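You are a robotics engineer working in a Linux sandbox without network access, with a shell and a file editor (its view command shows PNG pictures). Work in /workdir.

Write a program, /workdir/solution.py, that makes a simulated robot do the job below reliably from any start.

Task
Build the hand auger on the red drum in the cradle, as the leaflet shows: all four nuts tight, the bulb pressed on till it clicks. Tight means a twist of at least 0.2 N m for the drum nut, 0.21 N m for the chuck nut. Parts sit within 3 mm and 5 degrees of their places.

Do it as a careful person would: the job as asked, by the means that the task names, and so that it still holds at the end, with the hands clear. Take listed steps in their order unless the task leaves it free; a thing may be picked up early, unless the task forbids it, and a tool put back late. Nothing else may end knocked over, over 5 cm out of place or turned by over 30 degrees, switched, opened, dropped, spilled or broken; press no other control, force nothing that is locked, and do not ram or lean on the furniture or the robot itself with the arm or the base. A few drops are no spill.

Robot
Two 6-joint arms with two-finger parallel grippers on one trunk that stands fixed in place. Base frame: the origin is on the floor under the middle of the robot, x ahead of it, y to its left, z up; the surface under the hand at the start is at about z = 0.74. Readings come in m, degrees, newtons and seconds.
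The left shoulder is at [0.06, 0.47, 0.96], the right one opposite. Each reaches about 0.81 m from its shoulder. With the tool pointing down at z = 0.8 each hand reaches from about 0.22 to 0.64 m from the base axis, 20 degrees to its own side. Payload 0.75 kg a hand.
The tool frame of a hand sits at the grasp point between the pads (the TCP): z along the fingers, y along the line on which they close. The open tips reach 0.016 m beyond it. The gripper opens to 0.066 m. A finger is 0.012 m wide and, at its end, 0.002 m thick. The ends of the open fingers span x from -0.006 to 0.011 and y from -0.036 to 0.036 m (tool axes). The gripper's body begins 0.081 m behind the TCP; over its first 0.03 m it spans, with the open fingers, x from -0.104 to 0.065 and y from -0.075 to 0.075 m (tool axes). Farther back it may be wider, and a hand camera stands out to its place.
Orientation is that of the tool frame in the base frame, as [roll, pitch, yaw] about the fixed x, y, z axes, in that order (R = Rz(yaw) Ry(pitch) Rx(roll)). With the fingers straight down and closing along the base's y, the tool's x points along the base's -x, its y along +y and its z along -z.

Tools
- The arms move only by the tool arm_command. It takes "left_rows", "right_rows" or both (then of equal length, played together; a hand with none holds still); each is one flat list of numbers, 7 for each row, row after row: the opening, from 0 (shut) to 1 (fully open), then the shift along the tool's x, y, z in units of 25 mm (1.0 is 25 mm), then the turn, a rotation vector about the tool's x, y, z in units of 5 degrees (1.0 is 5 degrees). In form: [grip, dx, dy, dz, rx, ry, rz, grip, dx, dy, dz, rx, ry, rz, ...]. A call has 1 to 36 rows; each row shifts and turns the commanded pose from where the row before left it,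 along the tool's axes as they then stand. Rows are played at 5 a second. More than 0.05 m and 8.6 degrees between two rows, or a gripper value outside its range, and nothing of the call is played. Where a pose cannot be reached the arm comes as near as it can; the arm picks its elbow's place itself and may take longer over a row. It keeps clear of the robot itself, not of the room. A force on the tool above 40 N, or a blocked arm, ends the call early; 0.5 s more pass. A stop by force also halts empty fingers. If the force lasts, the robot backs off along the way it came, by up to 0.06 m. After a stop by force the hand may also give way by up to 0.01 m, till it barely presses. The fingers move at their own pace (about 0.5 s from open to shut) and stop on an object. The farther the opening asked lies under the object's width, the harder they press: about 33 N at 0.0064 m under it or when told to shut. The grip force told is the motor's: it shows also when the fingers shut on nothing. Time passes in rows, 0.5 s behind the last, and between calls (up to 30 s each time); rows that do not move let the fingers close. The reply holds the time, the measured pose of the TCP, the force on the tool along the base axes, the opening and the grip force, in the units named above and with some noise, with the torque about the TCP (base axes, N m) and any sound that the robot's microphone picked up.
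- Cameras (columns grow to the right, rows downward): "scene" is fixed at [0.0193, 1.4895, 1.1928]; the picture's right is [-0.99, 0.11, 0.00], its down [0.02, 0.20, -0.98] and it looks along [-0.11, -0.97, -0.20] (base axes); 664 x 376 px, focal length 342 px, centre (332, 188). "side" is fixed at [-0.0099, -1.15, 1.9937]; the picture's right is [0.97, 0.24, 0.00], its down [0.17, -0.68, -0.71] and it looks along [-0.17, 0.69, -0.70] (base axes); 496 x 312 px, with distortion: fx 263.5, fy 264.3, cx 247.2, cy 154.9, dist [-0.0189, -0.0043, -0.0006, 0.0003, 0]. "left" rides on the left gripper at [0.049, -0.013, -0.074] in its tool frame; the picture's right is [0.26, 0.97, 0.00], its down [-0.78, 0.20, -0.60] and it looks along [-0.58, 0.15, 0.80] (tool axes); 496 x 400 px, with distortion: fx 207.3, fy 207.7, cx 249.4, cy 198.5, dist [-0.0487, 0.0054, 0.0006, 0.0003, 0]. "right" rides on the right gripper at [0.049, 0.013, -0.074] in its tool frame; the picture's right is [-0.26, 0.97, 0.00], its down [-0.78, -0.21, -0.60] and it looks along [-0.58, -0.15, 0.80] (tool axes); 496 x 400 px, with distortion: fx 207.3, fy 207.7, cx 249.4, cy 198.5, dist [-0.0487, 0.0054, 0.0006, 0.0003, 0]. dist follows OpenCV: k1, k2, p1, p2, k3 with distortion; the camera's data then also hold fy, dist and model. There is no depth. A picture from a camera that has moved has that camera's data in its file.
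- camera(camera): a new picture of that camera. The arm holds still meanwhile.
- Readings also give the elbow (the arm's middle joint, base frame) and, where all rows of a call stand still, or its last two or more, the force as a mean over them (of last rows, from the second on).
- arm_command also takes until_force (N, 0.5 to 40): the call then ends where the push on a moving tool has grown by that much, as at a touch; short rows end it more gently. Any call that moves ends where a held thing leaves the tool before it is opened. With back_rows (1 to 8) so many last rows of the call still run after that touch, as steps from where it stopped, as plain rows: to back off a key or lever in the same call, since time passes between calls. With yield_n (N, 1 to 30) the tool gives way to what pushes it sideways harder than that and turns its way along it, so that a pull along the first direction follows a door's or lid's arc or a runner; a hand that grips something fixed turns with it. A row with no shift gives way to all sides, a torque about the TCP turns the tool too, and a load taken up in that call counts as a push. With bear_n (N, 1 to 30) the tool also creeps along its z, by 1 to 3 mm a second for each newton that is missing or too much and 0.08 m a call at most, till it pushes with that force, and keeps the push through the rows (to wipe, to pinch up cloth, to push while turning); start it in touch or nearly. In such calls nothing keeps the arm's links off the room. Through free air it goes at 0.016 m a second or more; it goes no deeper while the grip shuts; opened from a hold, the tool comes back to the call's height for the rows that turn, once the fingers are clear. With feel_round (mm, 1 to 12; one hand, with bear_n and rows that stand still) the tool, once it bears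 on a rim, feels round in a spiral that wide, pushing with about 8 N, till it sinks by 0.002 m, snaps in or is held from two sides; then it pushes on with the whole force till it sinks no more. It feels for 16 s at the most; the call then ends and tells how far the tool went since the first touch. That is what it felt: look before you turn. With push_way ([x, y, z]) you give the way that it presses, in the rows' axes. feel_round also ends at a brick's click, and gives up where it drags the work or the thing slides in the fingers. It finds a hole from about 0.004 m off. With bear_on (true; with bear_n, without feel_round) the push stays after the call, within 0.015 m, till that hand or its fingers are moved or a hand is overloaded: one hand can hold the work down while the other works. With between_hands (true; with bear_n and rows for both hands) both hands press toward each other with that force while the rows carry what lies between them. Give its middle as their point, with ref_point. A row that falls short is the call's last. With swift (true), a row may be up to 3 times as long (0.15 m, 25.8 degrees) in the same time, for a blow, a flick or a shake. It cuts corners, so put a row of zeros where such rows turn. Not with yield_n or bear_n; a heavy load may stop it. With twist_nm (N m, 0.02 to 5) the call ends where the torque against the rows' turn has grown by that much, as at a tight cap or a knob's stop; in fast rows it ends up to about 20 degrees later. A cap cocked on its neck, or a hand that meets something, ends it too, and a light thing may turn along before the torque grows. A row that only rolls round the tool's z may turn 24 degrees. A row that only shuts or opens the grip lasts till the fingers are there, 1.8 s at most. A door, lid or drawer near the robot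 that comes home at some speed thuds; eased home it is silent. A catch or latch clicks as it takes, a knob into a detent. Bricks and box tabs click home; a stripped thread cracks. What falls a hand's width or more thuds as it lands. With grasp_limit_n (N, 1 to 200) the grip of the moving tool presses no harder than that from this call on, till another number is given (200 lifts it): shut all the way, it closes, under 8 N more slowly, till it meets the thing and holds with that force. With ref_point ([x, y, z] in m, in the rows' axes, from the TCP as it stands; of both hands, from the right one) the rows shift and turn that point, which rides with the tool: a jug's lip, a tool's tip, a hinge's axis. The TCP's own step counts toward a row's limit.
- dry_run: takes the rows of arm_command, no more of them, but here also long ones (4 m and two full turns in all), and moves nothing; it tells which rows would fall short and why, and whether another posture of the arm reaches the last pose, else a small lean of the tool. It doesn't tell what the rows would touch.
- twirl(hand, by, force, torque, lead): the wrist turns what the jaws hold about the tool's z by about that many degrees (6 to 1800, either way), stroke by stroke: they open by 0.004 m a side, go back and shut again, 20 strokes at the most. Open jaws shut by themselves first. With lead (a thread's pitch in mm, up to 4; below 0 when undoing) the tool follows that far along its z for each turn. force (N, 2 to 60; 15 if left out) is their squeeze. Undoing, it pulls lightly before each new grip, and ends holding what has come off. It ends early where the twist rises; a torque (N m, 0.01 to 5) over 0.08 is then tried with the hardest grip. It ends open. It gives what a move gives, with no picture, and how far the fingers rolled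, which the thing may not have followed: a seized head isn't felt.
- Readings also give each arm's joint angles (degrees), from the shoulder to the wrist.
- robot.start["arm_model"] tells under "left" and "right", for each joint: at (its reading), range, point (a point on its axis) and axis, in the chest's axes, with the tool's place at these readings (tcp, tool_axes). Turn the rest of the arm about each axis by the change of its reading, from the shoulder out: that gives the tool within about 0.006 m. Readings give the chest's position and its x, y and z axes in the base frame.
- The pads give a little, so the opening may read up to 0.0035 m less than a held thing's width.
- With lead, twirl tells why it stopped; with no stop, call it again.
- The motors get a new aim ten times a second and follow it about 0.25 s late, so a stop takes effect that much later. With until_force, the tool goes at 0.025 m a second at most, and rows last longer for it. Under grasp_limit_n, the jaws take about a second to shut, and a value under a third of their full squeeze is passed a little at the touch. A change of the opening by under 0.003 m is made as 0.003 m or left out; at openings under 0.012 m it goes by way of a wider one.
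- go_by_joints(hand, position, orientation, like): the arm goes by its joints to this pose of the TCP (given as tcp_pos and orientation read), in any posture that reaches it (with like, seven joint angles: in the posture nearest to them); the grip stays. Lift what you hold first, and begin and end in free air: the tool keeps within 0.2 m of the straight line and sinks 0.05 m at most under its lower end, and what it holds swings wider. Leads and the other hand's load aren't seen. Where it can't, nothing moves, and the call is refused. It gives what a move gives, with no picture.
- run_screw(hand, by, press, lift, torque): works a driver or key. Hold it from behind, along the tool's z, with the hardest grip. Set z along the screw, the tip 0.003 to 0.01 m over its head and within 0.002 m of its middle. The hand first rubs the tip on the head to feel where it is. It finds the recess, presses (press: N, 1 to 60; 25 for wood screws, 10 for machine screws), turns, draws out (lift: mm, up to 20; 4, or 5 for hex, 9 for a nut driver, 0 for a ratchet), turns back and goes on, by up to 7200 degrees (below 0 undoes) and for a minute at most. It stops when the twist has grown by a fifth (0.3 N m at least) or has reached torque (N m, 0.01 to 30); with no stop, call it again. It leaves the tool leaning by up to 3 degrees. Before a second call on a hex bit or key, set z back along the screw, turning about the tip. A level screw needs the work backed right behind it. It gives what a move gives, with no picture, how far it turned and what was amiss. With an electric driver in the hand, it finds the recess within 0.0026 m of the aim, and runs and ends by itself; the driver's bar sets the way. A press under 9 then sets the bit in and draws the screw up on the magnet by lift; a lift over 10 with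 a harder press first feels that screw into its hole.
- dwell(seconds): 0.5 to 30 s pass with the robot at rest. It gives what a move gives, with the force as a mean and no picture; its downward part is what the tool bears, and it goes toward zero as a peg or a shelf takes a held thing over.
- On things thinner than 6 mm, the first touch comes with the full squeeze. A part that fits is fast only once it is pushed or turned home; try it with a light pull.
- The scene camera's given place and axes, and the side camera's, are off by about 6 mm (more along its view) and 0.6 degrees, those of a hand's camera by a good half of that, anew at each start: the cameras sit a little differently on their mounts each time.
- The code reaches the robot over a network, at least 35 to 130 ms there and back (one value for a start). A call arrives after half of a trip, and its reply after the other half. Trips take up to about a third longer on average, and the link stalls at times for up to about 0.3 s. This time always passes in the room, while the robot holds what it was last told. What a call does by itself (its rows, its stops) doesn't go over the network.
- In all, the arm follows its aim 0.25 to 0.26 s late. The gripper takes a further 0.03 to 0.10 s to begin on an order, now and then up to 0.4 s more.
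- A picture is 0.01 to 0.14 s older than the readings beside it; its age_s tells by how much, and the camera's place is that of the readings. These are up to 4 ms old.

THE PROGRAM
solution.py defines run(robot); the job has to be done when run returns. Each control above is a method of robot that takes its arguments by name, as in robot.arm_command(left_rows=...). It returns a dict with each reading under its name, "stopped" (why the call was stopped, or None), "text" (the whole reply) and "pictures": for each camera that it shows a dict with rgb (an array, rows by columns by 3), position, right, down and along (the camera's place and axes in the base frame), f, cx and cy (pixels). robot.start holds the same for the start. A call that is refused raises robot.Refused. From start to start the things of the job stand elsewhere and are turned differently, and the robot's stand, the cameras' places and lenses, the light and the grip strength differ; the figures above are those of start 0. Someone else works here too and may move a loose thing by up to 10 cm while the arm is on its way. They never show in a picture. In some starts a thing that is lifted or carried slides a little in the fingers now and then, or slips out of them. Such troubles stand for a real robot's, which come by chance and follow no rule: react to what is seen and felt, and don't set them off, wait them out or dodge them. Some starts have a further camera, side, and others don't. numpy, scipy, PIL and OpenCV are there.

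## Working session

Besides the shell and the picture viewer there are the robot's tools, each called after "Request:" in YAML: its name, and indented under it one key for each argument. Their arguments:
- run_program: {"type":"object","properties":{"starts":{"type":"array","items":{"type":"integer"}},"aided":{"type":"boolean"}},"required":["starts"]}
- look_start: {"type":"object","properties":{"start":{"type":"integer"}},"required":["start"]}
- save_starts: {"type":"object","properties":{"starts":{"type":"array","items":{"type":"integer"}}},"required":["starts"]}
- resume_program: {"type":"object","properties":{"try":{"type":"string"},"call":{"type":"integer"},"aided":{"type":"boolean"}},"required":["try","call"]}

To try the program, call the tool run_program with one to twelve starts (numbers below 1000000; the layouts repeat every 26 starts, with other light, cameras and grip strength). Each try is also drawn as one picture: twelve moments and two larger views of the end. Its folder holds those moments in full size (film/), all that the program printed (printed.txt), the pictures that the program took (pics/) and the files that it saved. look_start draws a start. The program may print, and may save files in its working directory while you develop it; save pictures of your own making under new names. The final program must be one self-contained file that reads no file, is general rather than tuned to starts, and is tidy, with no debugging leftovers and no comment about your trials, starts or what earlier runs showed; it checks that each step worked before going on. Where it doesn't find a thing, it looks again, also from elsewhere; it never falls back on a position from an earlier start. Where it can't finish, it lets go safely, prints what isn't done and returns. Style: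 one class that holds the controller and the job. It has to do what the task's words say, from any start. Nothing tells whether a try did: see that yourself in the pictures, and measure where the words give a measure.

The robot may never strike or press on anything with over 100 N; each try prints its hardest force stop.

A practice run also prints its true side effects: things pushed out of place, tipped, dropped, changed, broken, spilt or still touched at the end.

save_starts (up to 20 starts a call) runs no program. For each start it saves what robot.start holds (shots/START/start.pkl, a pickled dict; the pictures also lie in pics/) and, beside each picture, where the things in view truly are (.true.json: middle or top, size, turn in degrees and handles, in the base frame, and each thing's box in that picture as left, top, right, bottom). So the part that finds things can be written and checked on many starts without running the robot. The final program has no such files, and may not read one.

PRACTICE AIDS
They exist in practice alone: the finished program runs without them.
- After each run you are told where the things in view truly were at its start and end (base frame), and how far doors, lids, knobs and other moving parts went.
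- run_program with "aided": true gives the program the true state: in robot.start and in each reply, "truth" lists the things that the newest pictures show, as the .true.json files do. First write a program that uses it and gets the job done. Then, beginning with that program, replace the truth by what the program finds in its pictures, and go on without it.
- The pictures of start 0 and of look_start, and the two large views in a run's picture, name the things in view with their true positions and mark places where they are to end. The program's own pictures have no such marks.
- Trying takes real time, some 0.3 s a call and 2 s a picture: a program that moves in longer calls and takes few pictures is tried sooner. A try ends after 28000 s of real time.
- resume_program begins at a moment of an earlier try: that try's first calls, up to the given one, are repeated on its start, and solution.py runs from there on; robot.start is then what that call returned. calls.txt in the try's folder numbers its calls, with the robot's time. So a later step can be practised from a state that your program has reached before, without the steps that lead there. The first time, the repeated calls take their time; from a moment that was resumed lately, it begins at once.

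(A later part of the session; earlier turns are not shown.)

```bash
cd /workdir; cat dev/geo.py dev/kin.py dev/hand.py
```

```text
from itertools import product
from types import SimpleNamespace as Bag

import cv2
import numpy as np
from scipy.ndimage import distance_transform_edt, map_coordinates
from scipy.optimize import least_squares
from scipy.spatial import ConvexHull
from scipy.spatial.transform import Rotation

MM = 0.001
UP = np.array([0.0, 0.0, 1.0])


# ---------------------------------------------------------------- frames

def unit(v):
    return v / np.maximum(np.linalg.norm(v, axis=-1, keepdims=True), 1e-12)


def turn(axis, degrees):
    """Rotation matrix about the x, y or z axis."""
    c, s = np.cos(np.radians(degrees)), np.sin(np.radians(degrees))
    if axis == 'x':
        return np.array([[1, 0, 0], [0, c, -s], [0, s, c]])
    if axis == 'y':
        return np.array([[c, 0, s], [0, 1, 0], [-s, 0, c]])
    return np.array([[c, -s, 0], [s, c, 0], [0, 0, 1]])


def spin(vector):
    """Rotation matrix of a rotation vector in degrees."""
    return cv2.Rodrigues(np.radians(np.asarray(vector, float)))[0]


def spin_of(rotation):
    return np.degrees(Rotation.from_matrix(rotation).as_rotvec())


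def pose(position=(0, 0, 0), rotation=np.eye(3)):
    matrix = np.zeros(rotation.shape[:-2] + (4, 4))
    matrix[..., :3, :3], matrix[..., :3, 3], matrix[..., 3, 3] = rotation, position, 1
    return matrix


def inverse(matrix):
    return pose(-matrix[:3, :3].T @ matrix[:3, 3], matrix[:3, :3].T)


def carry(matrix, points):
    return np.asarray(points) @ matrix[:3, :3].T + matrix[:3, 3]


def nudged(matrix, change):
    """A pose shifted (m) and turned (degrees) about its own origin, along the outer axes."""
    return pose(matrix[:3, 3] + change[:3], spin(change[3:6]) @ matrix[:3, :3])


def wrap(degrees, period=360):
    return (degrees + period / 2) % period - period / 2


def heading(v):
    return np.degrees(np.arctan2(v[1], v[0]))


def polar(radius, degrees, z=0.0):
    return np.array([radius * np.cos(np.radians(degrees)), radius * np.sin(np.radians(degrees)), z])


# ---------------------------------------------------------------- solids

def lathe(outline, at=(0, 0, 0)):
    """A solid of revolution about z from a closed (radius, height) outline in mm."""
    return Bag(outline=np.array(outline, float) * MM, at=np.array(at, float) * MM)


def hull(corners):
    """A convex solid from its corners in mm."""
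    points = np.array(corners, float) * MM
    convex = ConvexHull(points)
    edges = []
    for face, (simplex, neighbours) in enumerate(zip(convex.simplices, convex.neighbors)):
        for k, other in enumerate(neighbours):
            if other > face and convex.equations[face, :3] @ convex.equations[other, :3] < 0.995:
                edges.append((*points[np.delete(simplex, k)], convex.equations[face, :3], convex.equations[other, :3]))
    return Bag(outline=None, planes=np.unique(convex.equations.round(7), axis=0), edges=np.array(edges), points=points)


def wire(*lines):
    """Bare straight edges between corners in mm, which hide nothing."""
    return Bag(outline=None, planes=None, lines=np.array(lines, float) * MM)


def placed(shape, place):
    """The solids of an upright shape, moved to a place."""
    return [hull(carry(place, solid.points) / MM) if solid.outline is None else Bag(outline=solid.outline, at=carry(place, solid.at))
            for solid in shape]


def cast(shape, origin, rays):
    """Distance along each unit ray to the first surface of a shape (a list of solids)."""
    nearest = np.full(len(rays), np.inf)
    with np.errstate(all='ignore'):
        for solid in shape:
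            if solid.outline is None and solid.planes is None:
                continue
            if solid.outline is None:
                slope = rays @ solid.planes[:, :3].T
                t = -(solid.planes[:, :3] @ origin + solid.planes[:, 3]) / slope
                enter, leave = np.where(slope < 0, t, 0).max(1), np.where(slope >= 0, t, np.inf).min(1)
                nearest = np.minimum(nearest, np.where((enter < leave) & (enter > 0), enter, np.inf))
                continue
            o = origin - solid.at
            a, b, c = (rays[:, :2] ** 2).sum(1), rays[:, :2] @ o[:2], o[:2] @ o[:2]
            for (r0, z0), (r1, z1) in zip(solid.outline, np.roll(solid.outline, -1, 0)):
                if z0 == z1:
                    t = (z0 - o[2]) / rays[:, 2]
                    square = a * t * t + 2 * b * t + c
                    hits = [(t, (square - r0 * r0) * (square - r1 * r1) <= 0)]
                elif r0 or r1:
                    k = (r1 - r0) / (z1 - z0)
                    u, v = k * rays[:, 2], r0 + k * (o[2] - z0)
                    root = np.sqrt((b - u * v) ** 2 - (a - u * u) * (c - v * v))
                    both = [(u * v - b + s * root) / (a - u * u) for s in (-1, 1)]
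                    hits = [(t, (o[2] + t * rays[:, 2] - z0) * (o[2] + t * rays[:, 2] - z1) <= 0) for t in both]
                else:
                    continue
                for t, valid in hits:
                    nearest = np.where(valid & (t > 0) & (t < nearest), t, nearest)
    return nearest


def edge_points(shape, eye, spacing):
    """Points and tangents on the creases and limbs of a shape as it is seen from the eye."""
    points, tangents = [], []

    def line(a, b):
        count = int(np.linalg.norm(np.cross(b - a, unit(a - eye))) / spacing + 0.5)
        if count:
            points.append(a + np.outer((np.arange(count) + 0.5) / count, b - a))
            tangents.append(np.tile(unit(b - a), (count, 1)))

    for solid in shape:
        if solid.outline is None and solid.planes is None:
            for a, b in solid.lines:
                line(a, b)
            continue
        if solid.outline is None:
            for a, b, one, two in solid.edges:
                facing = one @ (eye - a), two @ (eye - a)
                if max(facing) > 0 and (min(facing) < 0 or one @ two < 0.6):
                    line(a, b)
            continue
        o = eye - solid.at
        for (r0, z0), (r1, z1) in zip(solid.outline, np.roll(solid.outline, -1, 0)):
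            if r0:
                angles = np.linspace(0, 2 * np.pi, max(10, int(2 * np.pi * r0 / spacing)), endpoint=False)
                ring = np.c_[np.cos(angles), np.sin(angles), 0 * angles]
                points.append(solid.at + r0 * ring + z0 * UP)
                tangents.append(np.cross(UP, ring))
            if z1 > z0 and (r0 or r1):
                cosine = (r0 + (r1 - r0) / (z1 - z0) * (o[2] - z0)) / max(np.hypot(o[0], o[1]), 1e-9)
                for side in (-1, 1) if abs(cosine) < 1 else ():
                    angle = heading(o) + side * np.degrees(np.arccos(cosine))
                    line(solid.at + polar(r0, angle, z0), solid.at + polar(r1, angle, z1))
    return np.vstack(points), np.vstack(tangents)


# ---------------------------------------------------------------- pictures

def make_view(picture):
    """A picture with its lens and its camera's pose as read."""
    rotation = Rotation.from_matrix(np.array([picture['right'], picture['down'], picture['along']]).T).as_matrix()
    return Bag(rgb=np.asarray(picture['rgb']).astype(np.float32), pose=pose(picture['position'], rotation),
               focal=np.array([picture['f'], picture.get('fy', picture['f'])]),
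               centre=np.array([picture['cx'], picture['cy']]), dist=np.array(picture.get('dist', np.zeros(5)), float))


def distort(view, xy):
    k1, k2, p1, p2, k3 = view.dist
    x, y = xy[..., 0], xy[..., 1]
    r = np.minimum(x * x + y * y, 4)
    scale = 1 + r * (k1 + r * (k2 + r * k3))
    return np.stack([x * scale + 2 * p1 * x * y + p2 * (r + 2 * x * x), y * scale + 2 * p2 * x * y + p1 * (r + 2 * y * y)], -1)


def project(view, points):
    """Pixels of points that are given in the camera's frame."""
    return distort(view, points[..., :2] / np.maximum(points[..., 2:], 1e-4)) * view.focal + view.centre - 0.5


def rays_of(view, pixels):
    wanted = (np.asarray(pixels, float) + 0.5 - view.centre) / view.focal
    xy = wanted
    for _ in range(6):
        xy = xy + wanted - distort(view, xy)
    return unit(np.concatenate([xy, np.ones_like(xy[..., :1])], -1))


def sample(image, pixels):
    flat = np.asarray(pixels, np.float32).reshape(len(pixels), -1, 2)
    values = cv2.remap(image, flat, None, cv2.INTER_LINEAR, borderMode=cv2.BORDER_REPLICATE)
    return values.reshape(pixels.shape[:-1] + image.shape[2:])


def depth_of(things, rays):
    """Distance to the nearest of some (shape, pose in the camera's frame) along each ray."""
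    depth = np.full(len(rays), np.inf)
    for shape, place in things:
        depth = np.minimum(depth, cast(shape, inverse(place)[:3, 3], rays @ place[:3, :3]))
    return depth


def contour(view, shape, place, screens=(), step=2.5):
    """The visible edges of a shape at a pose in the camera's frame; screens may hide some of them."""
    eye = inverse(place)[:3, 3]
    local, tangents = edge_points(shape, eye, step * np.linalg.norm(eye) / view.focal[0])
    points = carry(place, local)
    pixels = project(view, points)
    along = project(view, carry(place, local + 1e-4 * tangents)) - pixels
    normals = unit(along[:, ::-1] * [1, -1])
    reach = np.linalg.norm(points, axis=1)
    keep = (points[:, 2] > 0.01) & (pixels > 4).all(1) & (pixels < np.array(view.rgb.shape[1::-1]) - 5).all(1)
    index = np.flatnonzero(keep)
    local, pixels, normals, reach = local[keep], pixels[keep], normals[keep], reach[keep]
    offsets = np.array([-0.1, 0.1, -1.5, 1.5])
    rays = rays_of(view, pixels + offsets[:, None, None] * normals).reshape(-1, 3)
    own = depth_of([(shape, place)], rays).reshape(4, -1) - reach
    other = depth_of(screens, rays).reshape(4, -1) - reach
    slack = 0.004 * reach + 0.3 * MM
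    keep = (own[:2].max(0) > -slack) & (other.min(0) > -3 * MM)
    side = np.isinf(own[1]).astype(int) - np.isinf(own[0])
    inner = (side == 0) & np.isfinite(own).any(0)
    keep &= ~inner | np.isfinite(own).all(0)
    normals = normals * np.where(side < 0, -1, 1)[:, None]
    return Bag(local=local[keep], pixels=pixels[keep], normals=normals[keep], outer=~inner[keep], index=index[keep])


def edge_strength(view, pixels, normals, reach):
    """Colour slope across each edge point, every half pixel within reach of it."""
    steps = np.arange(-reach - 1, reach + 1.01, 0.5)
    line = pixels[:, None] + steps[:, None] * normals[:, None]
    aside = normals[:, None, ::-1] * [1, -1]
    colours = sum(sample(view.rgb, line + k * aside) for k in (-0.9, 0, 0.9)) / 3
    slope = (colours[:, 4:] + colours[:, 3:-1] - colours[:, 1:-3] - colours[:, :-4]) / 3
    return steps[2:-2], np.linalg.norm(slope, axis=2)


def match_edges(view, edges, reach):
    """For each edge point the offset to the picture's likeliest edge, and how much to trust it."""
    steps, strength = edge_strength(view, edges.pixels, edges.normals, np.ceil(reach) + 1)
    left, middle, right = strength[:, :-2], strength[:, 1:-1], strength[:, 2:]
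    score = ((middle >= left) & (middle > right)) * middle / (middle + 25) * np.exp(-(steps[1:-1] / reach) ** 2)
    rows, best = np.arange(len(score)), score.argmax(1)
    a, b, c = left[rows, best], middle[rows, best], right[rows, best]
    offset = steps[1:-1][best] + 0.25 * (a - c) / np.minimum(a - 2 * b + c, -1e-6)
    trust = (score[rows, best] > 0) * np.clip((b - 4) / 12, 0, 1)
    return np.where(trust > 0, offset, 0), trust


def fit(layout, spread, reaches=(5, 3, 2, 1.5, 1.5), start=None):
    """Fits parameters so that modelled edges meet those in the pictures.

    layout(x) lists (view, shape, pose in the camera's frame, screens); spread is each parameter's prior deviation from zero.
    """
    spread = np.array(spread, float)
    x = np.zeros(len(spread)) if start is None else np.array(start, float)
    result = Bag(x=x, score=0.0, scores=[], count=0, error=spread, covariance=np.diag(spread ** 2))
    for reach in reaches:
        items = layout(x)
        varied = [layout(x + 0.01 * spread * e) for e in np.eye(len(x))]
        slopes, offsets, weights, scores = [], [], [], []
        for k, (view, shape, place, screens) in enumerate(items):
            edges = contour(view, shape, place, screens)
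            if len(edges.local) < 3:
                scores.append(0.0)
                continue
            offset, trust = match_edges(view, edges, reach)
            moved = np.array([project(view, carry(other[k][2], edges.local)) for other in varied])
            slopes.append(((moved - edges.pixels) * edges.normals).sum(2).T / 0.01)
            offsets.append(offset)
            weights.append(trust * np.where(edges.outer, 1.0, 0.4))
            scores.append(np.average(trust * (abs(offset) < 1), weights=np.where(edges.outer, 1.0, 0.2)))
        if not slopes:
            return result
        slope, offset, weight = np.vstack(slopes), np.concatenate(offsets), np.concatenate(weights)
        step = np.zeros(len(x))
        for scale in np.array([1, 0.6, 0.4, 0.3, 0.3]) * reach:
            w = weight / (1 + ((offset - slope @ step) / scale) ** 2) ** 2
            normal = slope.T @ (slope * w[:, None]) + np.eye(len(x))
            step = np.linalg.solve(normal, slope.T @ (w * offset) - x / spread)
        x = x + step * spread
        covariance = np.linalg.inv(normal) * np.outer(spread, spread)
        result = Bag(x=x, score=float(np.mean(scores)), scores=scores, count=len(offset), error=np.sqrt(np.diag(covariance)),
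                     covariance=covariance, rms=np.sqrt(np.average((offset - slope @ step) ** 2, weights=w + 1e-9)))
    return result


def best_shift(view, edges, reach):
    """The shift in the picture, within reach, that lays the edge points best on edges."""
    smooth = cv2.GaussianBlur(view.rgb, (0, 0), 1.0)
    dx, dy = cv2.Sobel(smooth, -1, 1, 0) / 8, cv2.Sobel(smooth, -1, 0, 1) / 8
    pad = reach + 1
    dx, dy = (cv2.copyMakeBorder(d, pad, pad, pad, pad, cv2.BORDER_CONSTANT) for d in (dx, dy))
    total = np.zeros((2 * reach + 1,) * 2)
    for (u, v), (nx, ny), outer in zip(edges.pixels.round().astype(int) + 1, edges.normals, edges.outer):
        window = slice(v, v + 2 * reach + 1), slice(u, u + 2 * reach + 1)
        across = np.linalg.norm(dx[window] * nx + dy[window] * ny, axis=2)
        along = np.linalg.norm(dx[window] * ny - dy[window] * nx, axis=2)
        total += (1.0 if outer else 0.4) * np.maximum(across - along, 0) / (across + 8)
    v, u = np.unravel_index(total.argmax(), total.shape)
    return np.array([u, v]) - reach, total.max() / max(np.where(edges.outer, 1.0, 0.4).sum(), 1)


# ---------------------------------------------------------------- the arms

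UPPER_ARM, FOREARM, HAND = np.array([0.0595, 0.0, 0.3]), 0.3, 0.1997
LOWEST = np.array([-170, -100, 16, -170, 8, -172.0])
HIGHEST = np.array([170, 68, 150, 170, 123, 172.0])
STIFFNESS = np.array([1.9, 1.9, 3.3, 0.7, 1.1, 0.4])
FRICTION = np.array([0.28, 2.2, 1.6, 0.1, 0.24, 0.05])
IDLE_TORQUE = np.array([0, -0.6, -0.1, 0, 0, 0])
SAG = np.array([0, 2.3, 0.7, 1.0, -1.0, 0])
ONSET = np.array([0.05, 0.03, 0.2, 0.3, 0.3, 0.3])
DOWN = np.diag([-1.0, 1.0, -1.0])
OPENING = 0.066


def chain(arm, q):
    """The elbow, the wrist, the six joint axes and the tool's pose at some joint angles."""
    waist = turn('z', q[0])
    elbow = arm.shoulder + waist @ turn('y', q[1]) @ UPPER_ARM
    forearm = waist @ turn('y', q[1] + q[2]) @ turn('z', q[3])
    wrist = elbow + FOREARM * forearm[:, 2]
    tool = forearm @ turn('y', q[4]) @ turn('z', q[5])
    axes = np.array([UP, waist[:, 1], waist[:, 1], forearm[:, 2], forearm[:, 1], tool[:, 2]])
    return elbow, wrist, axes, pose(wrist + HAND * tool[:, 2], tool)


def forward(arm, q):
    return chain(arm, q)[3]


def jacobian(arm, q, point=(0, 0, 0)):
    """Shift (m) of a point of the tool and turn (degrees) of the tool for a degree of each joint."""
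    elbow, wrist, axes, tool = chain(arm, q)
    levers = carry(tool, point) - np.array([arm.shoulder, arm.shoulder, elbow, wrist, wrist, wrist])
    return np.vstack([np.radians(np.cross(axes, levers)).T, axes.T])


def backward(arm, tool):
    """Joint angles for a tool pose, or for each in a list; they are not numbers where the arm is too short."""
    x, y, z = (tool[..., :3, 3] - HAND * tool[..., :3, 2] - arm.shoulder).T
    upper, kink = np.linalg.norm(UPPER_ARM), np.arctan2(UPPER_ARM[0], UPPER_ARM[2])
    cosine = (x * x + y * y + z * z - upper ** 2 - FOREARM ** 2) / (2 * upper * FOREARM)
    bend, waist = np.arccos(np.where(abs(cosine) < 1, cosine, np.nan)), np.arctan2(y, x)
    lean = np.arctan2(np.hypot(x, y), z) - np.arctan2(FOREARM * np.sin(bend), upper + FOREARM * cosine)
    c, s, axes = np.cos(waist), np.sin(waist), tool[..., :3, :3].T
    out, aside = c * axes[:, 0] + s * axes[:, 1], c * axes[:, 1] - s * axes[:, 0]
    c, s = np.cos(lean + bend), np.sin(lean + bend)
    under, along = c * out - s * axes[:, 2], s * out + c * axes[:, 2]
    return np.degrees([waist, lean - kink, bend + kink, np.arctan2(aside[2], under[2]), np.arccos(np.clip(along[2], -1, 1)),
                       np.arctan2(along[1], -along[0])]).T


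def strain(q):
    """How badly an arm does fine work at some joint angles: stretched, with a straight wrist or near a joint's end."""
    cost = np.maximum(45 - q[..., 2], 0) / 15 + np.maximum(30 - q[..., 4], 0) / 10 + abs(q[..., 3]) / 120
    cost = cost + np.maximum(abs(q) - HIGHEST + 12, 0)[..., 3:].sum(-1) / 6
    return np.where(((LOWEST < q) & (q < HIGHEST)).all(-1), cost, np.inf)


def attitude(azimuth, tilt, roll=0.0):
    """A tool that points down, leant by tilt so that its fingers point toward the azimuth, then rolled."""
    return turn('z', azimuth) @ turn('y', -tilt) @ DOWN @ turn('z', roll)


def between(a, b, share):
    change = spin_of(b[:3, :3] @ a[:3, :3].T)
    return nudged(a, share * np.r_[b[:3, 3] - a[:3, 3], change])


def apart(a, b):
    """Distance (m) and angle (degrees) between two poses."""
    cosine = (np.trace(a[:3, :3].T @ b[:3, :3]) - 1) / 2
    return np.linalg.norm(a[:3, 3] - b[:3, 3]), np.degrees(np.arccos(np.clip(cosine, -1, 1)))


# ---------------------------------------------------------------- the gripper

FINGERS = [[hull([(x, side * y, z) for x, y, z in [(-3.1, 0, 16), (6.65, 0, 16), (-3.1, 1.9, 16), (6.65, 1.9, 16),
                                                    (-27, 6.6, -50), (22, 6.6, -50), (-27, 31, -50), (20, 31, -50)]]),
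            hull([(x, side * y, z) for x, z in [(12, -24), (27, -33), (32, -42), (30, -51), (24, -75), (-22, -75), (-27, -50)]
                  for y in (1.6 - z / 10, 34)])] for side in (1, -1)]
FINGER_EDGES = [[wire([(-3.75, side * 0.13, 14.2), (-19, side * 4.4, -28)], [(-0.7, 0, 16), (4.2, 0, 16)],
                      [(7.2, side * 3.2, 13.1), (11.7, side * 13.1, -9.2)])] for side in (1, -1)]


def box_points(x, y, z, spacing):
    """Points (m) on the faces of a box whose spans are given in mm."""
    lines = [np.linspace(low, high, int(np.ceil(abs(high - low) / spacing)) + 1) for low, high in (x, y, z)]
    points = np.stack(np.meshgrid(*lines), -1).reshape(-1, 3)
    return points[((points == points.min(0)) | (points == points.max(0))).any(1)] * MM


def finger_points():
    depths = [-75, -50, -33, -20, 16]
    bounds = [(-22, -27, -21, -16.1, -3.1), (24, 32, 27, 13.9, 6.7), (9, 6.6, 4.9, 3.6, 0), (34, 34, 25, 17.9, 1.9)]
    slices = []
    for z in (16, 12, 8, 3, -2, -8, -14, -20, -27, -34, -42, -50, -62, -75):
        x0, x1, y0, y1 = (np.interp(z, depths, bound) for bound in bounds)
        slices.append(box_points((x0, x1), (y0, y1), (z, z), 6 if z > -25 else 11))
    return np.vstack(slices)


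FINGER_POINTS = finger_points()
BODY_POINTS = {side: np.vstack([box_points(*spans, 12) for spans in [
    ((-15, 33), (-75, 75), (-105, -75)), ((-40, 25), (-25, 25), (-225, -105)),
    ((-110, -40), (-21, 21), (-140, -85)), ((42, 66), (-24 * side, 0), (-92, -69))]]) for side in (1, -1)}
FOREARM_RADIUS = 0.042
HAND_BALLS = np.array([(0, 0, 0, 35), (0, 0, -45, 60), (0, 0, -90, 80), (-80, 0, -110, 45), (0, 0, -150, 50), (0, 0, -210, 50)]) * MM
PAD, NIP, TIP = np.array([[1, 0, 7], [3, 0, 12.5], [6.65, 0, 16]]) * MM
FLANK = np.array([0.4, 11.6, -6]) * MM


def hand_points(side, opening):
    finger = FINGER_POINTS + [0, opening / 2, 0]
    return np.vstack([finger, finger * [1, -1, 1], BODY_POINTS[side]])


def finger_places(mount, opening):
    """The poses of the two fingers in the hand camera's frame."""
    return [inverse(mount) @ pose([0, side * opening / 2, 0]) for side in (1, -1)]


def fit_mount(views, mount):
    """The hand camera's true pose on the tool, from pictures of the fingers at several openings, the widest first."""
    def moved(x):
        return nudged(mount, np.r_[x[:3] * MM, x[3:]])

    def layout(x):
        return [(view, shape, place, ()) for view in views
                for shape, place in zip(FINGER_EDGES, finger_places(moved(x), view.opening))]

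    wide, narrow = (cv2.GaussianBlur(view.rgb, (0, 0), 1) + 1 for view in views[:2])
    gain = np.median((narrow / wide).reshape(-1, 3), axis=0)
    change = np.minimum(4 * np.linalg.norm(narrow / gain - wide, axis=2), 100).astype(np.float32)
    tip, seen = np.array([0.002, 0, 0.016]), []
    for view, shape, place, _ in layout(np.zeros(6))[2:4]:
        shift = best_shift(Bag(rgb=cv2.merge([change] * 3)), contour(view, shape, place), 16)[0]
        seen.append(project(view, carry(place, tip)) + shift)
    spread = np.array([3, 3, 3, 0.2, 0.2, 0.2])
    rough = least_squares(lambda x: np.r_[(np.array([project(view, carry(place, tip)) for view, _, place, _ in layout(x)[2:4]])
                                           - seen).ravel(), x / spread], np.zeros(6)).x
    found = fit(layout, 2 * spread, (3, 2, 1.5, 1.2), rough)
    return moved(found.x), found.score


def hand_at(place, point, azimuth, tilt):
    """The tool's pose that has a point of the tool at a place."""
    rotation = attitude(azimuth, tilt)
    return pose(place - rotation @ point, rotation)


def flank_at(place, facing, lean, side):
    """The tool's pose that has a finger's outer flank upright at a place, seen from an azimuth, and leant along it."""
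    normal, along = unit(np.array([0, side, 0.441])), unit(np.array([0, -0.441 * side, 1]))
    inward, down = -polar(1, facing), turn('z', facing) @ turn('x', -lean) @ -UP
    rotation = np.c_[inward, down, np.cross(inward, down)] @ np.c_[normal, along, np.cross(normal, along)].T
    return pose(place - rotation @ (FLANK * [1, side, 1]), rotation)
```

```bash
cd /workdir; cat dev/space.py dev/shapes.py dev/sight.py
```

```text
# ---------------------------------------------------------------- room

GRID_STEP, FAR = 0.004, 0.07
GRID = [np.arange(low, high, GRID_STEP, dtype=np.float32) for low, high in ((0.1, 0.86), (-0.7, 0.7), (0.736, 1.06))]
TABLE = 0.740


def bare_space():
    """Distances, up to FAR, from the robot's stand and from the leaflets that lean at the back of the table."""
    x, z = GRID[0][:, None, None], GRID[2]
    fixed = np.minimum(0.8 * (0.75 + 0.72 * (z - TABLE) - x), np.maximum(x - 0.165, z - 0.9))
    return np.repeat(np.minimum(fixed, FAR), len(GRID[1]), 1)


def stamp(space, posts):
    """Puts upright cylinders (x, y, radius, foot, top) into a grid of distances."""
    for x, y, radius, foot, top in posts:
        spans = (x - radius, x + radius), (y - radius, y + radius), (foot, top)
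        box = tuple(slice(*np.searchsorted(line, (low - FAR, high + FAR))) for line, (low, high) in zip(GRID, spans))
        xs, ys, zs = (line[part] for line, part in zip(GRID, box))
        radial, upright = np.hypot(xs[:, None, None] - x, ys[:, None] - y) - radius, np.maximum(zs - top, foot - zs)
        np.minimum(space[box], np.maximum(radial.astype(np.float32), upright.astype(np.float32)), out=space[box])
    return space


def gaps(space, points):
    """How far each point is from what stands on the table."""
    cells = (points.reshape(-1, 3) - [line[0] for line in GRID]) / GRID_STEP
    return map_coordinates(space, cells.T, order=1, mode='nearest').reshape(points.shape[:-1])


def clearance(space, places, points):
    """How far some points stay from everything, the table included, at each of some places."""
    points = points @ places[:, :3, :3].transpose(0, 2, 1) + places[:, None, :3, 3]
    return np.minimum(gaps(space, points), points[..., 2] - TABLE).min(1)


# ---------------------------------------------------------------- the parts (mm, from the middle of each one's foot)

RIM, STUD_CIRCLE, HOVER, MARGIN = 0.803, 82.0, 0.04, 0.012
NUT_SEAT, STUD_TOP, COLLAR, SHOULDER, NECK_TOP, CABLE_TOP = 0.0043, 0.0193, 0.0547, 0.1105, 0.1259, 0.177
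LUGS, HANDLE = (0, 120, 240), -112
TILTS, AZIMUTHS = np.arange(-45, 141, 5), np.arange(0, 360, 5)
ATTITUDES = np.array([[attitude(azimuth, tilt) for azimuth in AZIMUTHS] for tilt in TILTS])
USUAL = np.tile(((TILTS >= 10) & (TILTS <= 55))[:, None], (2, 1, 1))


def lug(azimuth, low, high):
    outline = [(65.6, 11.7), (65.6, -11.7)] + [polar(9.7, angle)[:2] + [STUD_CIRCLE, 0] for angle in (-90, -45, 0, 45, 90)]
    return hull([turn('z', azimuth) @ [x, y, z] for x, y in outline for z in (low, high)])


def hold(height, width, pad=PAD, aside=0, out=0):
    """A way to grip a part: across a width, with a point of the pads at a height on its axis, aside from that or out along x.

    It lists the tool's poses in the part's frame, by tilt and azimuth.
    """
    points = np.array([polar(aside, azimuth + 90, height) + [out, 0, 0] for azimuth in AZIMUTHS]) * MM
    return Bag(tools=pose(points - ATTITUDES @ pad, ATTITUDES), width=width * MM, pad=pad, aside=aside)


def misses(points, posts):
    radial = np.hypot(points[:, :1] - posts[:, 0], points[:, 1:2] - posts[:, 1]) - posts[:, 2]
    return np.maximum(radial, np.maximum(points[:, 2:] - posts[:, 4], posts[:, 3] - points[:, 2:])).min() > 0.003


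def kind(name, shape, posts, holds=(), tilt=35, period=0, weight=0.0):
    """A kind of part.

    Posts are upright cylinders (x, y, radius, foot, top) that hold it, for keeping clear. It is built in with the first of its
    holds, best with the hand at that tilt; the others get it out of tight places. It looks the same after a turn by its period.
    """
    posts = np.array(posts, float) * MM
    for way in holds:
        body = np.vstack([hand_points(1, way.width + MARGIN), BODY_POINTS[-1][-60:]])
        way.clear = np.array([[bool(way.aside) or misses(carry(tool, body), posts) for tool in row[:None if period == 360 else 1]]
                              for row in way.tools])
    return Bag(name=name, shape=shape, posts=posts, holds=holds, width=holds and holds[0].width, tilt=tilt, period=period,
               weight=weight)


def around(radius, low, high):
    return [(*polar(STUD_CIRCLE, azimuth)[:2], radius, low, high) for azimuth in LUGS]


DRUM = kind('drum',
            [lathe([(0, -18.5), (66.9, -18.5), (66.9, 0), (64.7, 0), (64.7, -16.5), (0, -16.5)])]
            + [lug(azimuth, -5.5, 0) for azimuth in LUGS]
            + [lathe([(0, 0), (2.65, 0), (2.65, 18.6), (1.95, 19.3), (0, 19.3)], polar(STUD_CIRCLE, azimuth)) for azimuth in LUGS],
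            [(0, 0, 67, -19, 0), (0, 0, 57, -63, -19)] + around(11, -6, 0) + around(3, 0, 19.5)
            + [(x, y, 22, -63, -19) for x in (-37, 37) for y in (-37, 37)]
            + [(x, y, 19, -63, -54) for x in (-26, 0, 26) for y in (-62, 62)], period=120)
COIL = kind('coil',
            [lathe([(38.6, 0), (59.4, 0), (61.2, 1.7), (61.2, 28.6), (59.4, 30.3), (38.6, 30.3)]),
             lathe([(0, 58), (2.6, 58), (2.6, 196), (0, 196)])],
            [(0, 0, 64, 0, 31), (0, 0, 40, 30, 42), (0, 0, 20, 30, 54), (0, 0, 3.2, 0, 196)],
            [hold(175, 5.2)], tilt=25, weight=5.2)
CABLE = COIL.shape[1:]
COVER = kind('cover',
             [lathe([(0, 0), (67, 0), (67, 15.3), (18.5, 50.3), (18.5, 54.7), (12.1, 54.7), (12.1, 110.5), (9.6, 110.5),
                     (9.6, 125.9), (4, 125.9), (4, 90), (0, 90)])]
             + [lug(azimuth, 0, 4.3) for azimuth in LUGS]
             + [lathe([(0, 4.3), (3.4, 4.3), (3.4, 4.31), (0, 4.31)], polar(STUD_CIRCLE, azimuth)) for azimuth in LUGS],
             [(0, 0, radius, 0, 15.3 + 0.72 * (68.5 - radius)) for radius in (67, 64, 61, 57, 53, 48, 43, 37, 31, 24)]
             + [(0, 0, 18.5, 0, 55), (0, 0, 12.1, 0, 111), (0, 0, 9.6, 0, 126)] + around(10, 0, 4.5),
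             [hold(97, 24.2)], tilt=45, period=120, weight=1.0)
RING = kind('ring', [lathe([(12.7, 0), (21, 0), (21, 8.3), (12.7, 8.3)])], [(0, 0, 21, 0, 8.5)],
            [hold(6.5, 42, NIP), hold(7, 8.3, NIP, 16.8), hold(7, 8.3, NIP, -16.8)], tilt=45)
GRIP = kind('grip',
            [lathe([(12.9, 0), (19.1, 0), (19.1, 45), (12.9, 45)]),
             hull([(x, side * y, z) for x, low, high in ((16.5, 11.6, 42.4), (114.5, 0, 25.7)) for side in (1, -1)
                   for y, z in ((11.3, low + 1.5), (11.3, high - 1.5), (9.8, low), (9.8, high))])],
            [(0, 0, 19.3, 0, 45.5)] + [(x, 0, 13, 13 - 0.13 * x, 46 - 0.16 * x) for x in range(26, 110, 10)],
            [hold(28, 38.2), hold(25, 22.6, out=55), hold(18, 22.6, out=95)], tilt=42, period=360, weight=0.8)
COLLET = kind('collet', [lathe([(3.2, 0), (7.9, 0), (7.9, 9.3), (6.4, 14), (3.2, 14)])], [(0, 0, 8, 0, 14)],
              [hold(7, 15.8, NIP)], tilt=40)
NUT = kind('nut', [lathe([(3.2, 0), (6.4, 0), (6.4, 5.7), (11.6, 5.7), (12.45, 6.5), (12.45, 14.1), (11.6, 15), (3.2, 15)])],
           [(0, 0, 12.5, 5.7, 15), (0, 0, 6.5, 0, 6)], [hold(13, 24.9, NIP)])
CHUCK = kind('chuck', [lathe([(3.8, 0), (15.1, 0), (16, 0.9), (16, 28.8), (8.9, 35.9), (3.8, 35.9)])],
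             [(0, 0, 16, 0, 31), (0, 0, 12, 0, 36)], [hold(19, 32), hold(25, 32, NIP)], tilt=40)
BULB = kind('bulb', [lathe([(0, 0), (6.7, 0), (6.7, 12.7), (5.3, 12.7), (9, 22), (11.5, 30), (10.4, 38), (5.4, 45.1), (0, 45.1)])],
            [(0, 0, 7, 0, 20), (0, 0, 12, 20, 47)], [hold(30, 23), hold(32, 23, NIP)], tilt=40)


def upright(place):
    return place[2, 2] > 0.95


def post_points(posts):
    return np.array([[x, y, 0] + polar(radius, angle, z) for x, y, radius, foot, top in posts for angle in range(0, 360, 20)
                     for z in np.linspace(foot, top, 2 + int((top - foot) / 0.02))])


def posts_of(kind, place):
    """The posts that hold a part at a place."""
    if upright(place):
        middles = carry(place, kind.posts[:, :3] * [1, 1, 0])
        return np.c_[middles[:, :2], kind.posts[:, 2], kind.posts[:, 3:] + place[2, 3]]
    points = carry(place, post_points(kind.posts))
    middle = points[:, :2].mean(0)
    return np.array([[*middle, np.linalg.norm(points[:, :2] - middle, axis=1).max(), TABLE, points[:, 2].max()]])


def step(kind, seat, low, entry):
    """A part's seat in the drum's frame; it is let go between there and low above, and comes in with its foot at entry."""
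    return Bag(kind=kind, seat=seat, low=low, high=entry - seat[2, 3])


STEPS = [step(COIL, pose(-UP * 0.019), 0, 0.036), step(COVER, pose(), 0, 0.195),
         *[step(NUT, pose(polar(STUD_CIRCLE * MM, azimuth, NUT_SEAT)), 0.007, 0.04) for azimuth in LUGS],
         step(RING, pose(UP * COLLAR), 0.035, 0.192), step(GRIP, pose(UP * (COLLAR + 0.0083), turn('z', HANDLE)), 0.02, 0.192),
         step(COLLET, pose(UP * NECK_TOP), 0, 0.192), step(CHUCK, pose(UP * SHOULDER), 0.008, 0.192),
         step(BULB, pose(UP * (CABLE_TOP - 0.011)), 0, 0.196)]


def aimed(view, place, shift):
    """A pose swung about the camera so that it moves by some pixels in the picture."""
    middle = place[:3, 3]
    axis = np.cross(unit(middle), rays_of(view, project(view, middle) + shift))
    return pose(rotation=spin(np.degrees(axis))) @ place


def edge_score(view, edges):
    if edges.outer.sum() < 8:
        return 0.0
    offset, trust = match_edges(view, edges, 2)
    return (trust * (abs(offset) < 1.5))[edges.outer].mean()


def sight(view, shape, place, reach, yaws=(0,)):
    """A large thing's pose in the camera's frame, from a guess that may be off by reach pixels and by one of some yaws."""
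    edges = contour(view, shape, place, view.screens, 5)
    if len(edges.local) < 20:
        return None
    place = aimed(view, place, best_shift(view, edges, reach)[0])
    spread = [0.01, 0.01, 0.015, 4, 4, 4]
    for reaches in ((6, 4), (4, 3, 2, 1.5, 1.5)):
        turned = [place @ pose(rotation=turn('z', yaw)) for yaw in yaws]
        place = max(turned, key=lambda guess: edge_score(view, contour(view, shape, guess, view.screens, 4)))
        found = fit(lambda x: [(view, shape, nudged(place, x), view.screens)], spread, reaches)
        found.place = place = nudged(place, found.x)
    return found
```

```bash
cd /workdir; cat dev/job_0.py
```

```text
# ---------------------------------------------------------------- the job

OFFSET_SPREAD = np.array([1.5, 1.5, 2, 3, 3, 3, 0.006, 0.006, 0.006, 0.25, 0.25, 0.25])


class Trouble(Exception):
    """A step that did not work out."""


class Job:
    """The controller of the two arms and the steps of building the auger."""

    def __init__(self, robot):
        self.robot = robot
        self.arms = [Bag(name=name, side=side, shoulder=np.array([0.06, 0.47 * side, 0.96]), grip=1.0, way=np.zeros(6),
                         offsets=np.zeros(12), held=None, parked=False) for name, side in (('left', 1), ('right', -1))]
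        self.things, self.sightings, self.overview, self.drum, self.clutter = [], [], [], None, bare_space()
        self.sense(robot.start)
        for arm in self.arms:
            self.reckon(arm)
            arm.mount = inverse(forward(arm, arm.q)) @ make_view(robot.start['pictures'][arm.name]).pose

    # ------------------------------------------------------------ moving

    def sense(self, reply):
        self.reply = reply
        for arm in self.arms:
            rotation = Rotation.from_euler('xyz', reply[arm.name + '_orientation'], degrees=True).as_matrix()
            arm.q = backward(arm, pose(reply[arm.name + '_tcp_pos'], rotation))
            arm.opening = reply[arm.name + '_opening']

    @staticmethod
    def tool(arm, q=None, offsets=None):
        """Where the tool truly is at some joint readings, by default the present ones."""
        offsets = arm.offsets if offsets is None else offsets
        return pose(offsets[6:9]) @ forward(arm, (arm.q if q is None else q) + offsets[:6])

    def eye(self, arm, q=None, offsets=None):
        offsets = arm.offsets if offsets is None else offsets
        return self.tool(arm, q, offsets) @ pose(rotation=spin(offsets[9:])) @ arm.mount

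    @staticmethod
    def joints(arm, tool):
        """The joint readings that put the tool at a pose, or None if it is out of reach."""
        q = backward(arm, pose(-arm.offsets[6:9]) @ tool) - arm.offsets[:6]
        return q if (LOWEST < q).all() and (q < HIGHEST).all() else None

    @staticmethod
    def lead(arm, q, way, push=0.0):
        """How far the joints' aims must lie beyond their places, against weight and friction and to push with a force."""
        levers = np.degrees(jacobian(arm, q)[:3])
        load = levers.T @ (UP * (arm.held.kind.weight if arm.held else 0) + push)
        return levers[2] * SAG + (load + way * np.maximum(FRICTION + 0.2 * load * np.sign(levers[2]), 0)) / STIFFNESS

    def reckon(self, arm):
        """Finds the joints' aims from the motors' torques, after a call that has moved them by itself."""
        force, torque = (np.array(self.reply[arm.name + name]) for name in ('_force', '_ft_torque'))
        slope = jacobian(arm, arm.q, (0, 0, -HAND))
        torques = -np.r_[np.degrees(slope[:3, :3]).T @ force, slope[3:, 3:].T @ torque]
        arm.aim = arm.q + np.degrees(jacobian(arm, arm.q)[2]) * SAG + (torques - IDLE_TORQUE) / STIFFNESS
        arm.way = np.zeros(6)

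    def play(self, arm, aims, **options):
        """Sends aims for the joints as rows; tells whether all of them were played."""
        rows, last = [], arm.aim
        for aim in aims:
            distance, angle = apart(forward(arm, last), forward(arm, aim))
            stages = np.linspace(last, aim, int(max(distance / 0.04, angle / 7.5)) + 2)
            for a, b in zip(stages, stages[1:]):
                step = inverse(forward(arm, a)) @ forward(arm, b)
                rows.append([arm.grip, *step[:3, 3] / 0.025, *spin_of(step[:3, :3]) / 5])
            last = aim
        arm.aim = last
        for first in range(0, len(rows), 36):
            flat = [float(value) for row in rows[first:first + 36] for value in row]
            self.sense(self.robot.arm_command(**{arm.name + '_rows': flat}, **options))
            if self.reply['stopped']:
                self.reckon(arm)
            if arm.held and (arm.opening < 0.5 * arm.held.hold.width or 'left the tool' in (self.reply['stopped'] or '')):
                thing, arm.held = arm.held, None
                thing.place = pose([*(self.tool(arm) @ thing.grasp)[:2, 3], TABLE])
                raise Trouble(f'the {thing.kind.name} slipped out of the fingers')
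            if self.reply['stopped']:
                return False
        return True

    def drive(self, arm, steps, rest=0, **options):
        """Plays steps of joint readings and pushes; a row before each turning back takes up the big joints' friction."""
        aims, last = [], arm.q
        for q, push in steps:
            if q is None:
                raise Trouble('a way is out of reach')
            if abs(q - last).max() > 1e-6:
                way = np.tanh((q - last) / ONSET)
                if abs(way - arm.way)[1:3].max() > 0.6:
                    aims.append(last + self.lead(arm, last, way, push))
                arm.way = way
            aims.append(q + self.lead(arm, q, arm.way, push))
            last = q
        return self.play(arm, aims + aims[-1:] * rest, **options)

    def follow(self, arm, path, pace=0.03, rest=1, gain=0.7):
        """Leads the arm through joint readings, by pace metres a row at the most."""
        stages = [arm.q]
        for q in path:
            distance, angle = apart(forward(arm, stages[-1]), forward(arm, q))
            count = int(max(distance / pace, angle / 6.5, abs(q - stages[-1]).max() / 6.5)) + 1
            stages += list(np.linspace(stages[-1], q, count + 1)[1:])
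        done = self.drive(arm, [(q, 0.0) for q in stages[1:]], rest)
        if done:
            self.rebase(arm, stages[-1], gain)
        return done

    @staticmethod
    def rebase(arm, q, gain):
        """Puts part of the joints' distance from q down to their aims not being where they were thought to be."""
        arm.aim = arm.aim + gain * (arm.q - q)

    def straight(self, arm, start, end, step=0.02):
        """Joint readings along a straight line of the tool."""
        distance, angle = apart(start, end)
        count = int(max(distance / step, angle / 6)) + 1
        path = [self.joints(arm, between(start, end, (k + 1) / count)) for k in range(count)]
        if any(q is None for q in path):
            raise Trouble('a straight way is out of reach')
        return path

    def line(self, arm, tool, pace=0.02):
        return self.follow(arm, self.straight(arm, self.tool(arm), tool, pace), 1.1 * pace)

    def miss(self, arm, tool, point):
        """The shift of a point of the tool, and the turn, that lead to a pose."""
        now = self.tool(arm)
        return np.r_[carry(tool, point) - carry(now, point), spin_of(tool[:3, :3] @ now[:3, :3].T)]

    def trim(self, arm, tool, point, upright=0.3, turning=(0.5, 0.5, 0.5), push=0.0):
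        """One fine move toward a pose; the shoulder, whose friction is large, turns back only where it must."""
        weights = np.r_[1 / MM, 1 / MM, upright / MM, turning]
        slope, miss = jacobian(arm, arm.q + arm.offsets[:6], point) * weights[:, None], self.miss(arm, tool, point) * weights
        step, spared = (np.linalg.solve(slope.T @ slope + np.diag(reluctance), slope.T @ miss)
                        for reluctance in ([0.1] * 6, [0.1, 1e6, 0.1, 0.1, 0.1, 0.1]))
        way = np.tanh(step / ONSET)
        if step[1] * arm.way[1] <= 0 and np.linalg.norm(miss - slope @ spared) < 1:
            step, way = spared, np.tanh(spared / ONSET)
            way[1] = 0.5 * np.sign(arm.way[1])
        q, arm.way = arm.q + step, way
        self.play(arm, [q + self.lead(arm, q, way, push)] * 2)
        return q

    def settle(self, arm, tool, point=PAD, across=0.5 * MM, along=1.5 * MM, tries=5, **options):
        """Corrects the arm in free air till a point of the tool is at its place; tells how far off it is sideways."""
        for attempt in range(tries):
            self.rebase(arm, self.trim(arm, tool, point, 0.7 * across / along, **options), 0.4)
            miss = self.miss(arm, tool, point)
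            if np.hypot(*miss[:2]) < across and abs(miss[2]) < along:
                break
        return np.hypot(*miss[:2])

    def set_grip(self, arm, opening, rows=2):
        """Opens or shuts the fingers to a width in metres; with no rows, that happens in the next move."""
        arm.grip = float(np.clip(opening / OPENING, 0, 1))
        self.play(arm, [arm.aim] * rows)

    # ------------------------------------------------------------ keeping clear

    def space(self, arm, but=()):
        """A grid of distances from the clutter, the known things and the other hand."""
        space, other = self.clutter.copy(), self.other(arm)
        for thing in self.things:
            if not any(thing is spared for spared in (arm.held, *but)):
                stamp(space, posts_of(thing.kind, thing.place))
        if not other.parked:
            stamp(space, [(x, y, radius, 0, z + radius)
                          for (x, y, z), radius in zip(carry(self.tool(other), HAND_BALLS[:, :3]), HAND_BALLS[:, 3])])
        return space

    def other(self, arm):
        return self.arms[arm.side > 0]

    def room(self, arm, tools, body, space):
        """How clear some points of the tool, and the forearm, are at each of some poses."""
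        swings = np.nan_to_num(backward(arm, pose(-arm.offsets[6:9]) @ tools)[:, :2])
        elbows = arm.shoulder + Rotation.from_euler('ZY', swings, degrees=True).apply(UPPER_ARM)
        forearms = np.linspace(elbows, tools[:, :3, 3] - HAND * tools[:, :3, 2], 15, axis=1)
        return np.minimum(clearance(space, tools, body), gaps(space, forearms).min(1) - FOREARM_RADIUS)

    @staticmethod
    def body(arm):
        """Points on the hand and on what it holds, in the tool's frame."""
        if not arm.held:
            return hand_points(arm.side, max(arm.opening, arm.grip * OPENING))
        return np.vstack([hand_points(arm.side, arm.opening), carry(arm.held.grasp, post_points(arm.held.kind.posts))])

    def raised(self, arm, tool, height):
        """The joint readings with the tool lifted to a height, and drawn in as far as reach demands."""
        inward = unit((arm.shoulder - tool[:3, 3]) * [1, 1, 0])
        for back in np.arange(0, 0.2, 0.01):
            q = self.joints(arm, pose(UP * max(height - tool[2, 3], 0) + back * inward) @ tool)
            if q is not None:
                return q
        return self.joints(arm, tool)

    def route(self, arm, goal):
        """Joint readings at the corners of the lowest clear way to a pose, or of the least tight one."""
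        ends, body, space = np.array([self.tool(arm), goal]), self.body(arm), self.space(arm)
        rooms, best = self.room(arm, ends, body, space), (np.inf, None)
        for height in np.r_[0, np.arange(ends[:, 2, 3].min() + 0.03, 1.25, 0.03)]:
            corners = [self.raised(arm, end, height) for end in ends if end[2, 3] < height]
            corners = [arm.q] + [q for q in corners if q is not None] + [self.joints(arm, goal)]
            tools = np.array([self.tool(arm, q) for a, b in zip(corners, corners[1:])
                              for q in np.linspace(a, b, 2 + int((abs(b - a) / [2, 2, 2, 4, 4, 6]).max()))[1:]])
            away = tools[:, None, :3, 3] - ends[:, :3, 3]
            need = np.minimum((rooms - MM + 0.2 * np.linalg.norm(away, axis=2)).min(1), 0.025)
            floor = np.minimum(TABLE - 0.02 + 1.5 * np.linalg.norm(away[..., :2], axis=2).min(1), 0.83)
            lowest = (tools[:, 2, :3] @ body.T).min(1) + tools[:, 2, 3]
            short = np.maximum(need - self.room(arm, tools, body, space), floor - lowest).max()
            if short < best[0]:
                best = short, corners[1:]
            if short <= 0:
                break
        return best[1]

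    def travel(self, arm, goal, pace=0.035, alone=True):
        """Takes the tool to a pose; unless it is to stay, the other arm first gets out of the way."""
        if self.joints(arm, goal) is None:
            raise Trouble('a place is out of reach')
        if alone:
            self.park(self.other(arm))
        arm.parked = False
        for _ in range(3):
            if self.follow(arm, self.route(arm, goal), pace) and apart(self.tool(arm), goal)[0] < 0.02:
                return
        raise Trouble('the arm does not get where it should')

    def park(self, arm):
        if not arm.parked:
            self.travel(arm, pose([0.3, 0.47 * arm.side, 1.05], attitude(0, 0)), alone=False)
            arm.parked = True

    # ------------------------------------------------------------ looking

    def look(self, arm):
        view = make_view(self.robot.camera(camera=arm.name)['pictures'][arm.name])
        view.arm, view.q, view.opening, view.pose = arm, arm.q, arm.opening, self.eye(arm)
        view.mount = inverse(self.tool(arm)) @ view.pose
        view.screens = list(zip(FINGERS, finger_places(arm.mount, arm.opening)))
        return view

    def gauge_camera(self, arm):
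        """Finds how the camera sits on the hand, from the fingers seen against the wall."""
        best = 0.0, arm.mount
        for azimuth, tilt in ((0, 70), (-25, 60), (15, 45)):
            self.travel(arm, pose([0.45, 0.3 * arm.side, 1.1], attitude(azimuth * arm.side, tilt)))
            views = []
            for opening in (OPENING, 0.033, 0.016):
                self.set_grip(arm, opening)
                views.append(self.look(arm))
            self.set_grip(arm, OPENING)
            mount, score = fit_mount(views, arm.mount)
            best = max(best, (score, mount), key=lambda pair: pair[0])
            if score > 0.85:
                break
        arm.mount = best[1]

    def vantage(self, arm, target, swing, tilt, roll, spot):
        """A clear tool pose that has a target at a spot of the tool's frame, or farther along the camera's ray through it."""
        radial = heading(target - arm.shoulder)
        body, space = self.body(arm), self.space(arm)
        for farther in np.arange(1, 2.5, 0.1):
            rotation = attitude(radial + swing, tilt, roll)
            tool = pose(target - rotation @ (arm.mount[:3, 3] + farther * (spot - arm.mount[:3, 3])), rotation)
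            q = self.joints(arm, tool)
            if q is not None and q[2] > 28 and self.room(arm, tool[None], body, space)[0] > 0.02:
                return tool
        return None

    def sight_drum(self, view, reach, yaws=(0,)):
        found = sight(view, DRUM.shape, inverse(view.pose) @ self.drum.place, reach, yaws)
        if found and found.score > 0.55:
            noise = 4 * found.covariance + np.diag(np.array([0.3 * MM] * 3 + [0.1] * 3) ** 2)
            self.sightings.append(Bag(arm=view.arm, q=view.q, place=found.place, weight=np.linalg.inv(np.linalg.cholesky(noise))))
            self.reconcile()
        return found

    def reconcile(self):
        """Finds the joints' offsets and the drum's place that best explain all sightings of the drum."""
        def misfit(x):
            drum = pose(x[24:27], turn('z', x[27]))
            rows = [x[:24] / np.tile(OFFSET_SPREAD, 2), [(x[26] - RIM) / 0.002]]
            for seen in self.sightings:
                place = inverse(self.eye(seen.arm, seen.q, x[:12] if seen.arm.side > 0 else x[12:24])) @ drum
                change = cv2.Rodrigues(place[:3, :3] @ seen.place[:3, :3].T)[0].ravel()
                rows.append(seen.weight @ np.r_[(place - seen.place)[:3, 3], np.degrees(change)])
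            return np.concatenate(rows)

        start = np.r_[self.arms[0].offsets, self.arms[1].offsets, self.drum.place[:3, 3], heading(self.drum.place[:3, 0])]
        scale = np.r_[OFFSET_SPREAD, OFFSET_SPREAD, 0.006, 0.006, 0.006, 2]
        self.fitted = least_squares(misfit, start, x_scale=scale, loss='soft_l1', f_scale=2, max_nfev=8)
        x = self.fitted.x
        self.arms[0].offsets, self.arms[1].offsets, self.drum.place = x[:12], x[12:24], pose(x[24:27], turn('z', x[27]))

    def gauge_arm(self, arm):
        """Looks at the drum from many sides, to learn how the arm's readings are off."""
        count = 0
        for swing, tilt, roll in ((0, 25, 0), (0, 10, 40), (35, 35, 0), (45, 55, 15), (0, 55, 0), (-45, 55, -15),
                                  (-35, 35, 0), (0, 15, -45), (0, 40, 0)):
            tool = self.vantage(arm, self.drum.place[:3, 3], swing, tilt, roll, np.array([0.005, 0, 0.14]))
            if tool is not None:
                self.travel(arm, tool)
                found = self.sight_drum(self.look(arm), 40 if count < 2 else 15, np.arange(-12, 13, 4) if count < 2 else (-4, 0, 4))
                count += bool(found and found.score > 0.55)
        if count < 3:
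            raise Trouble('the drum is not seen well enough')
```

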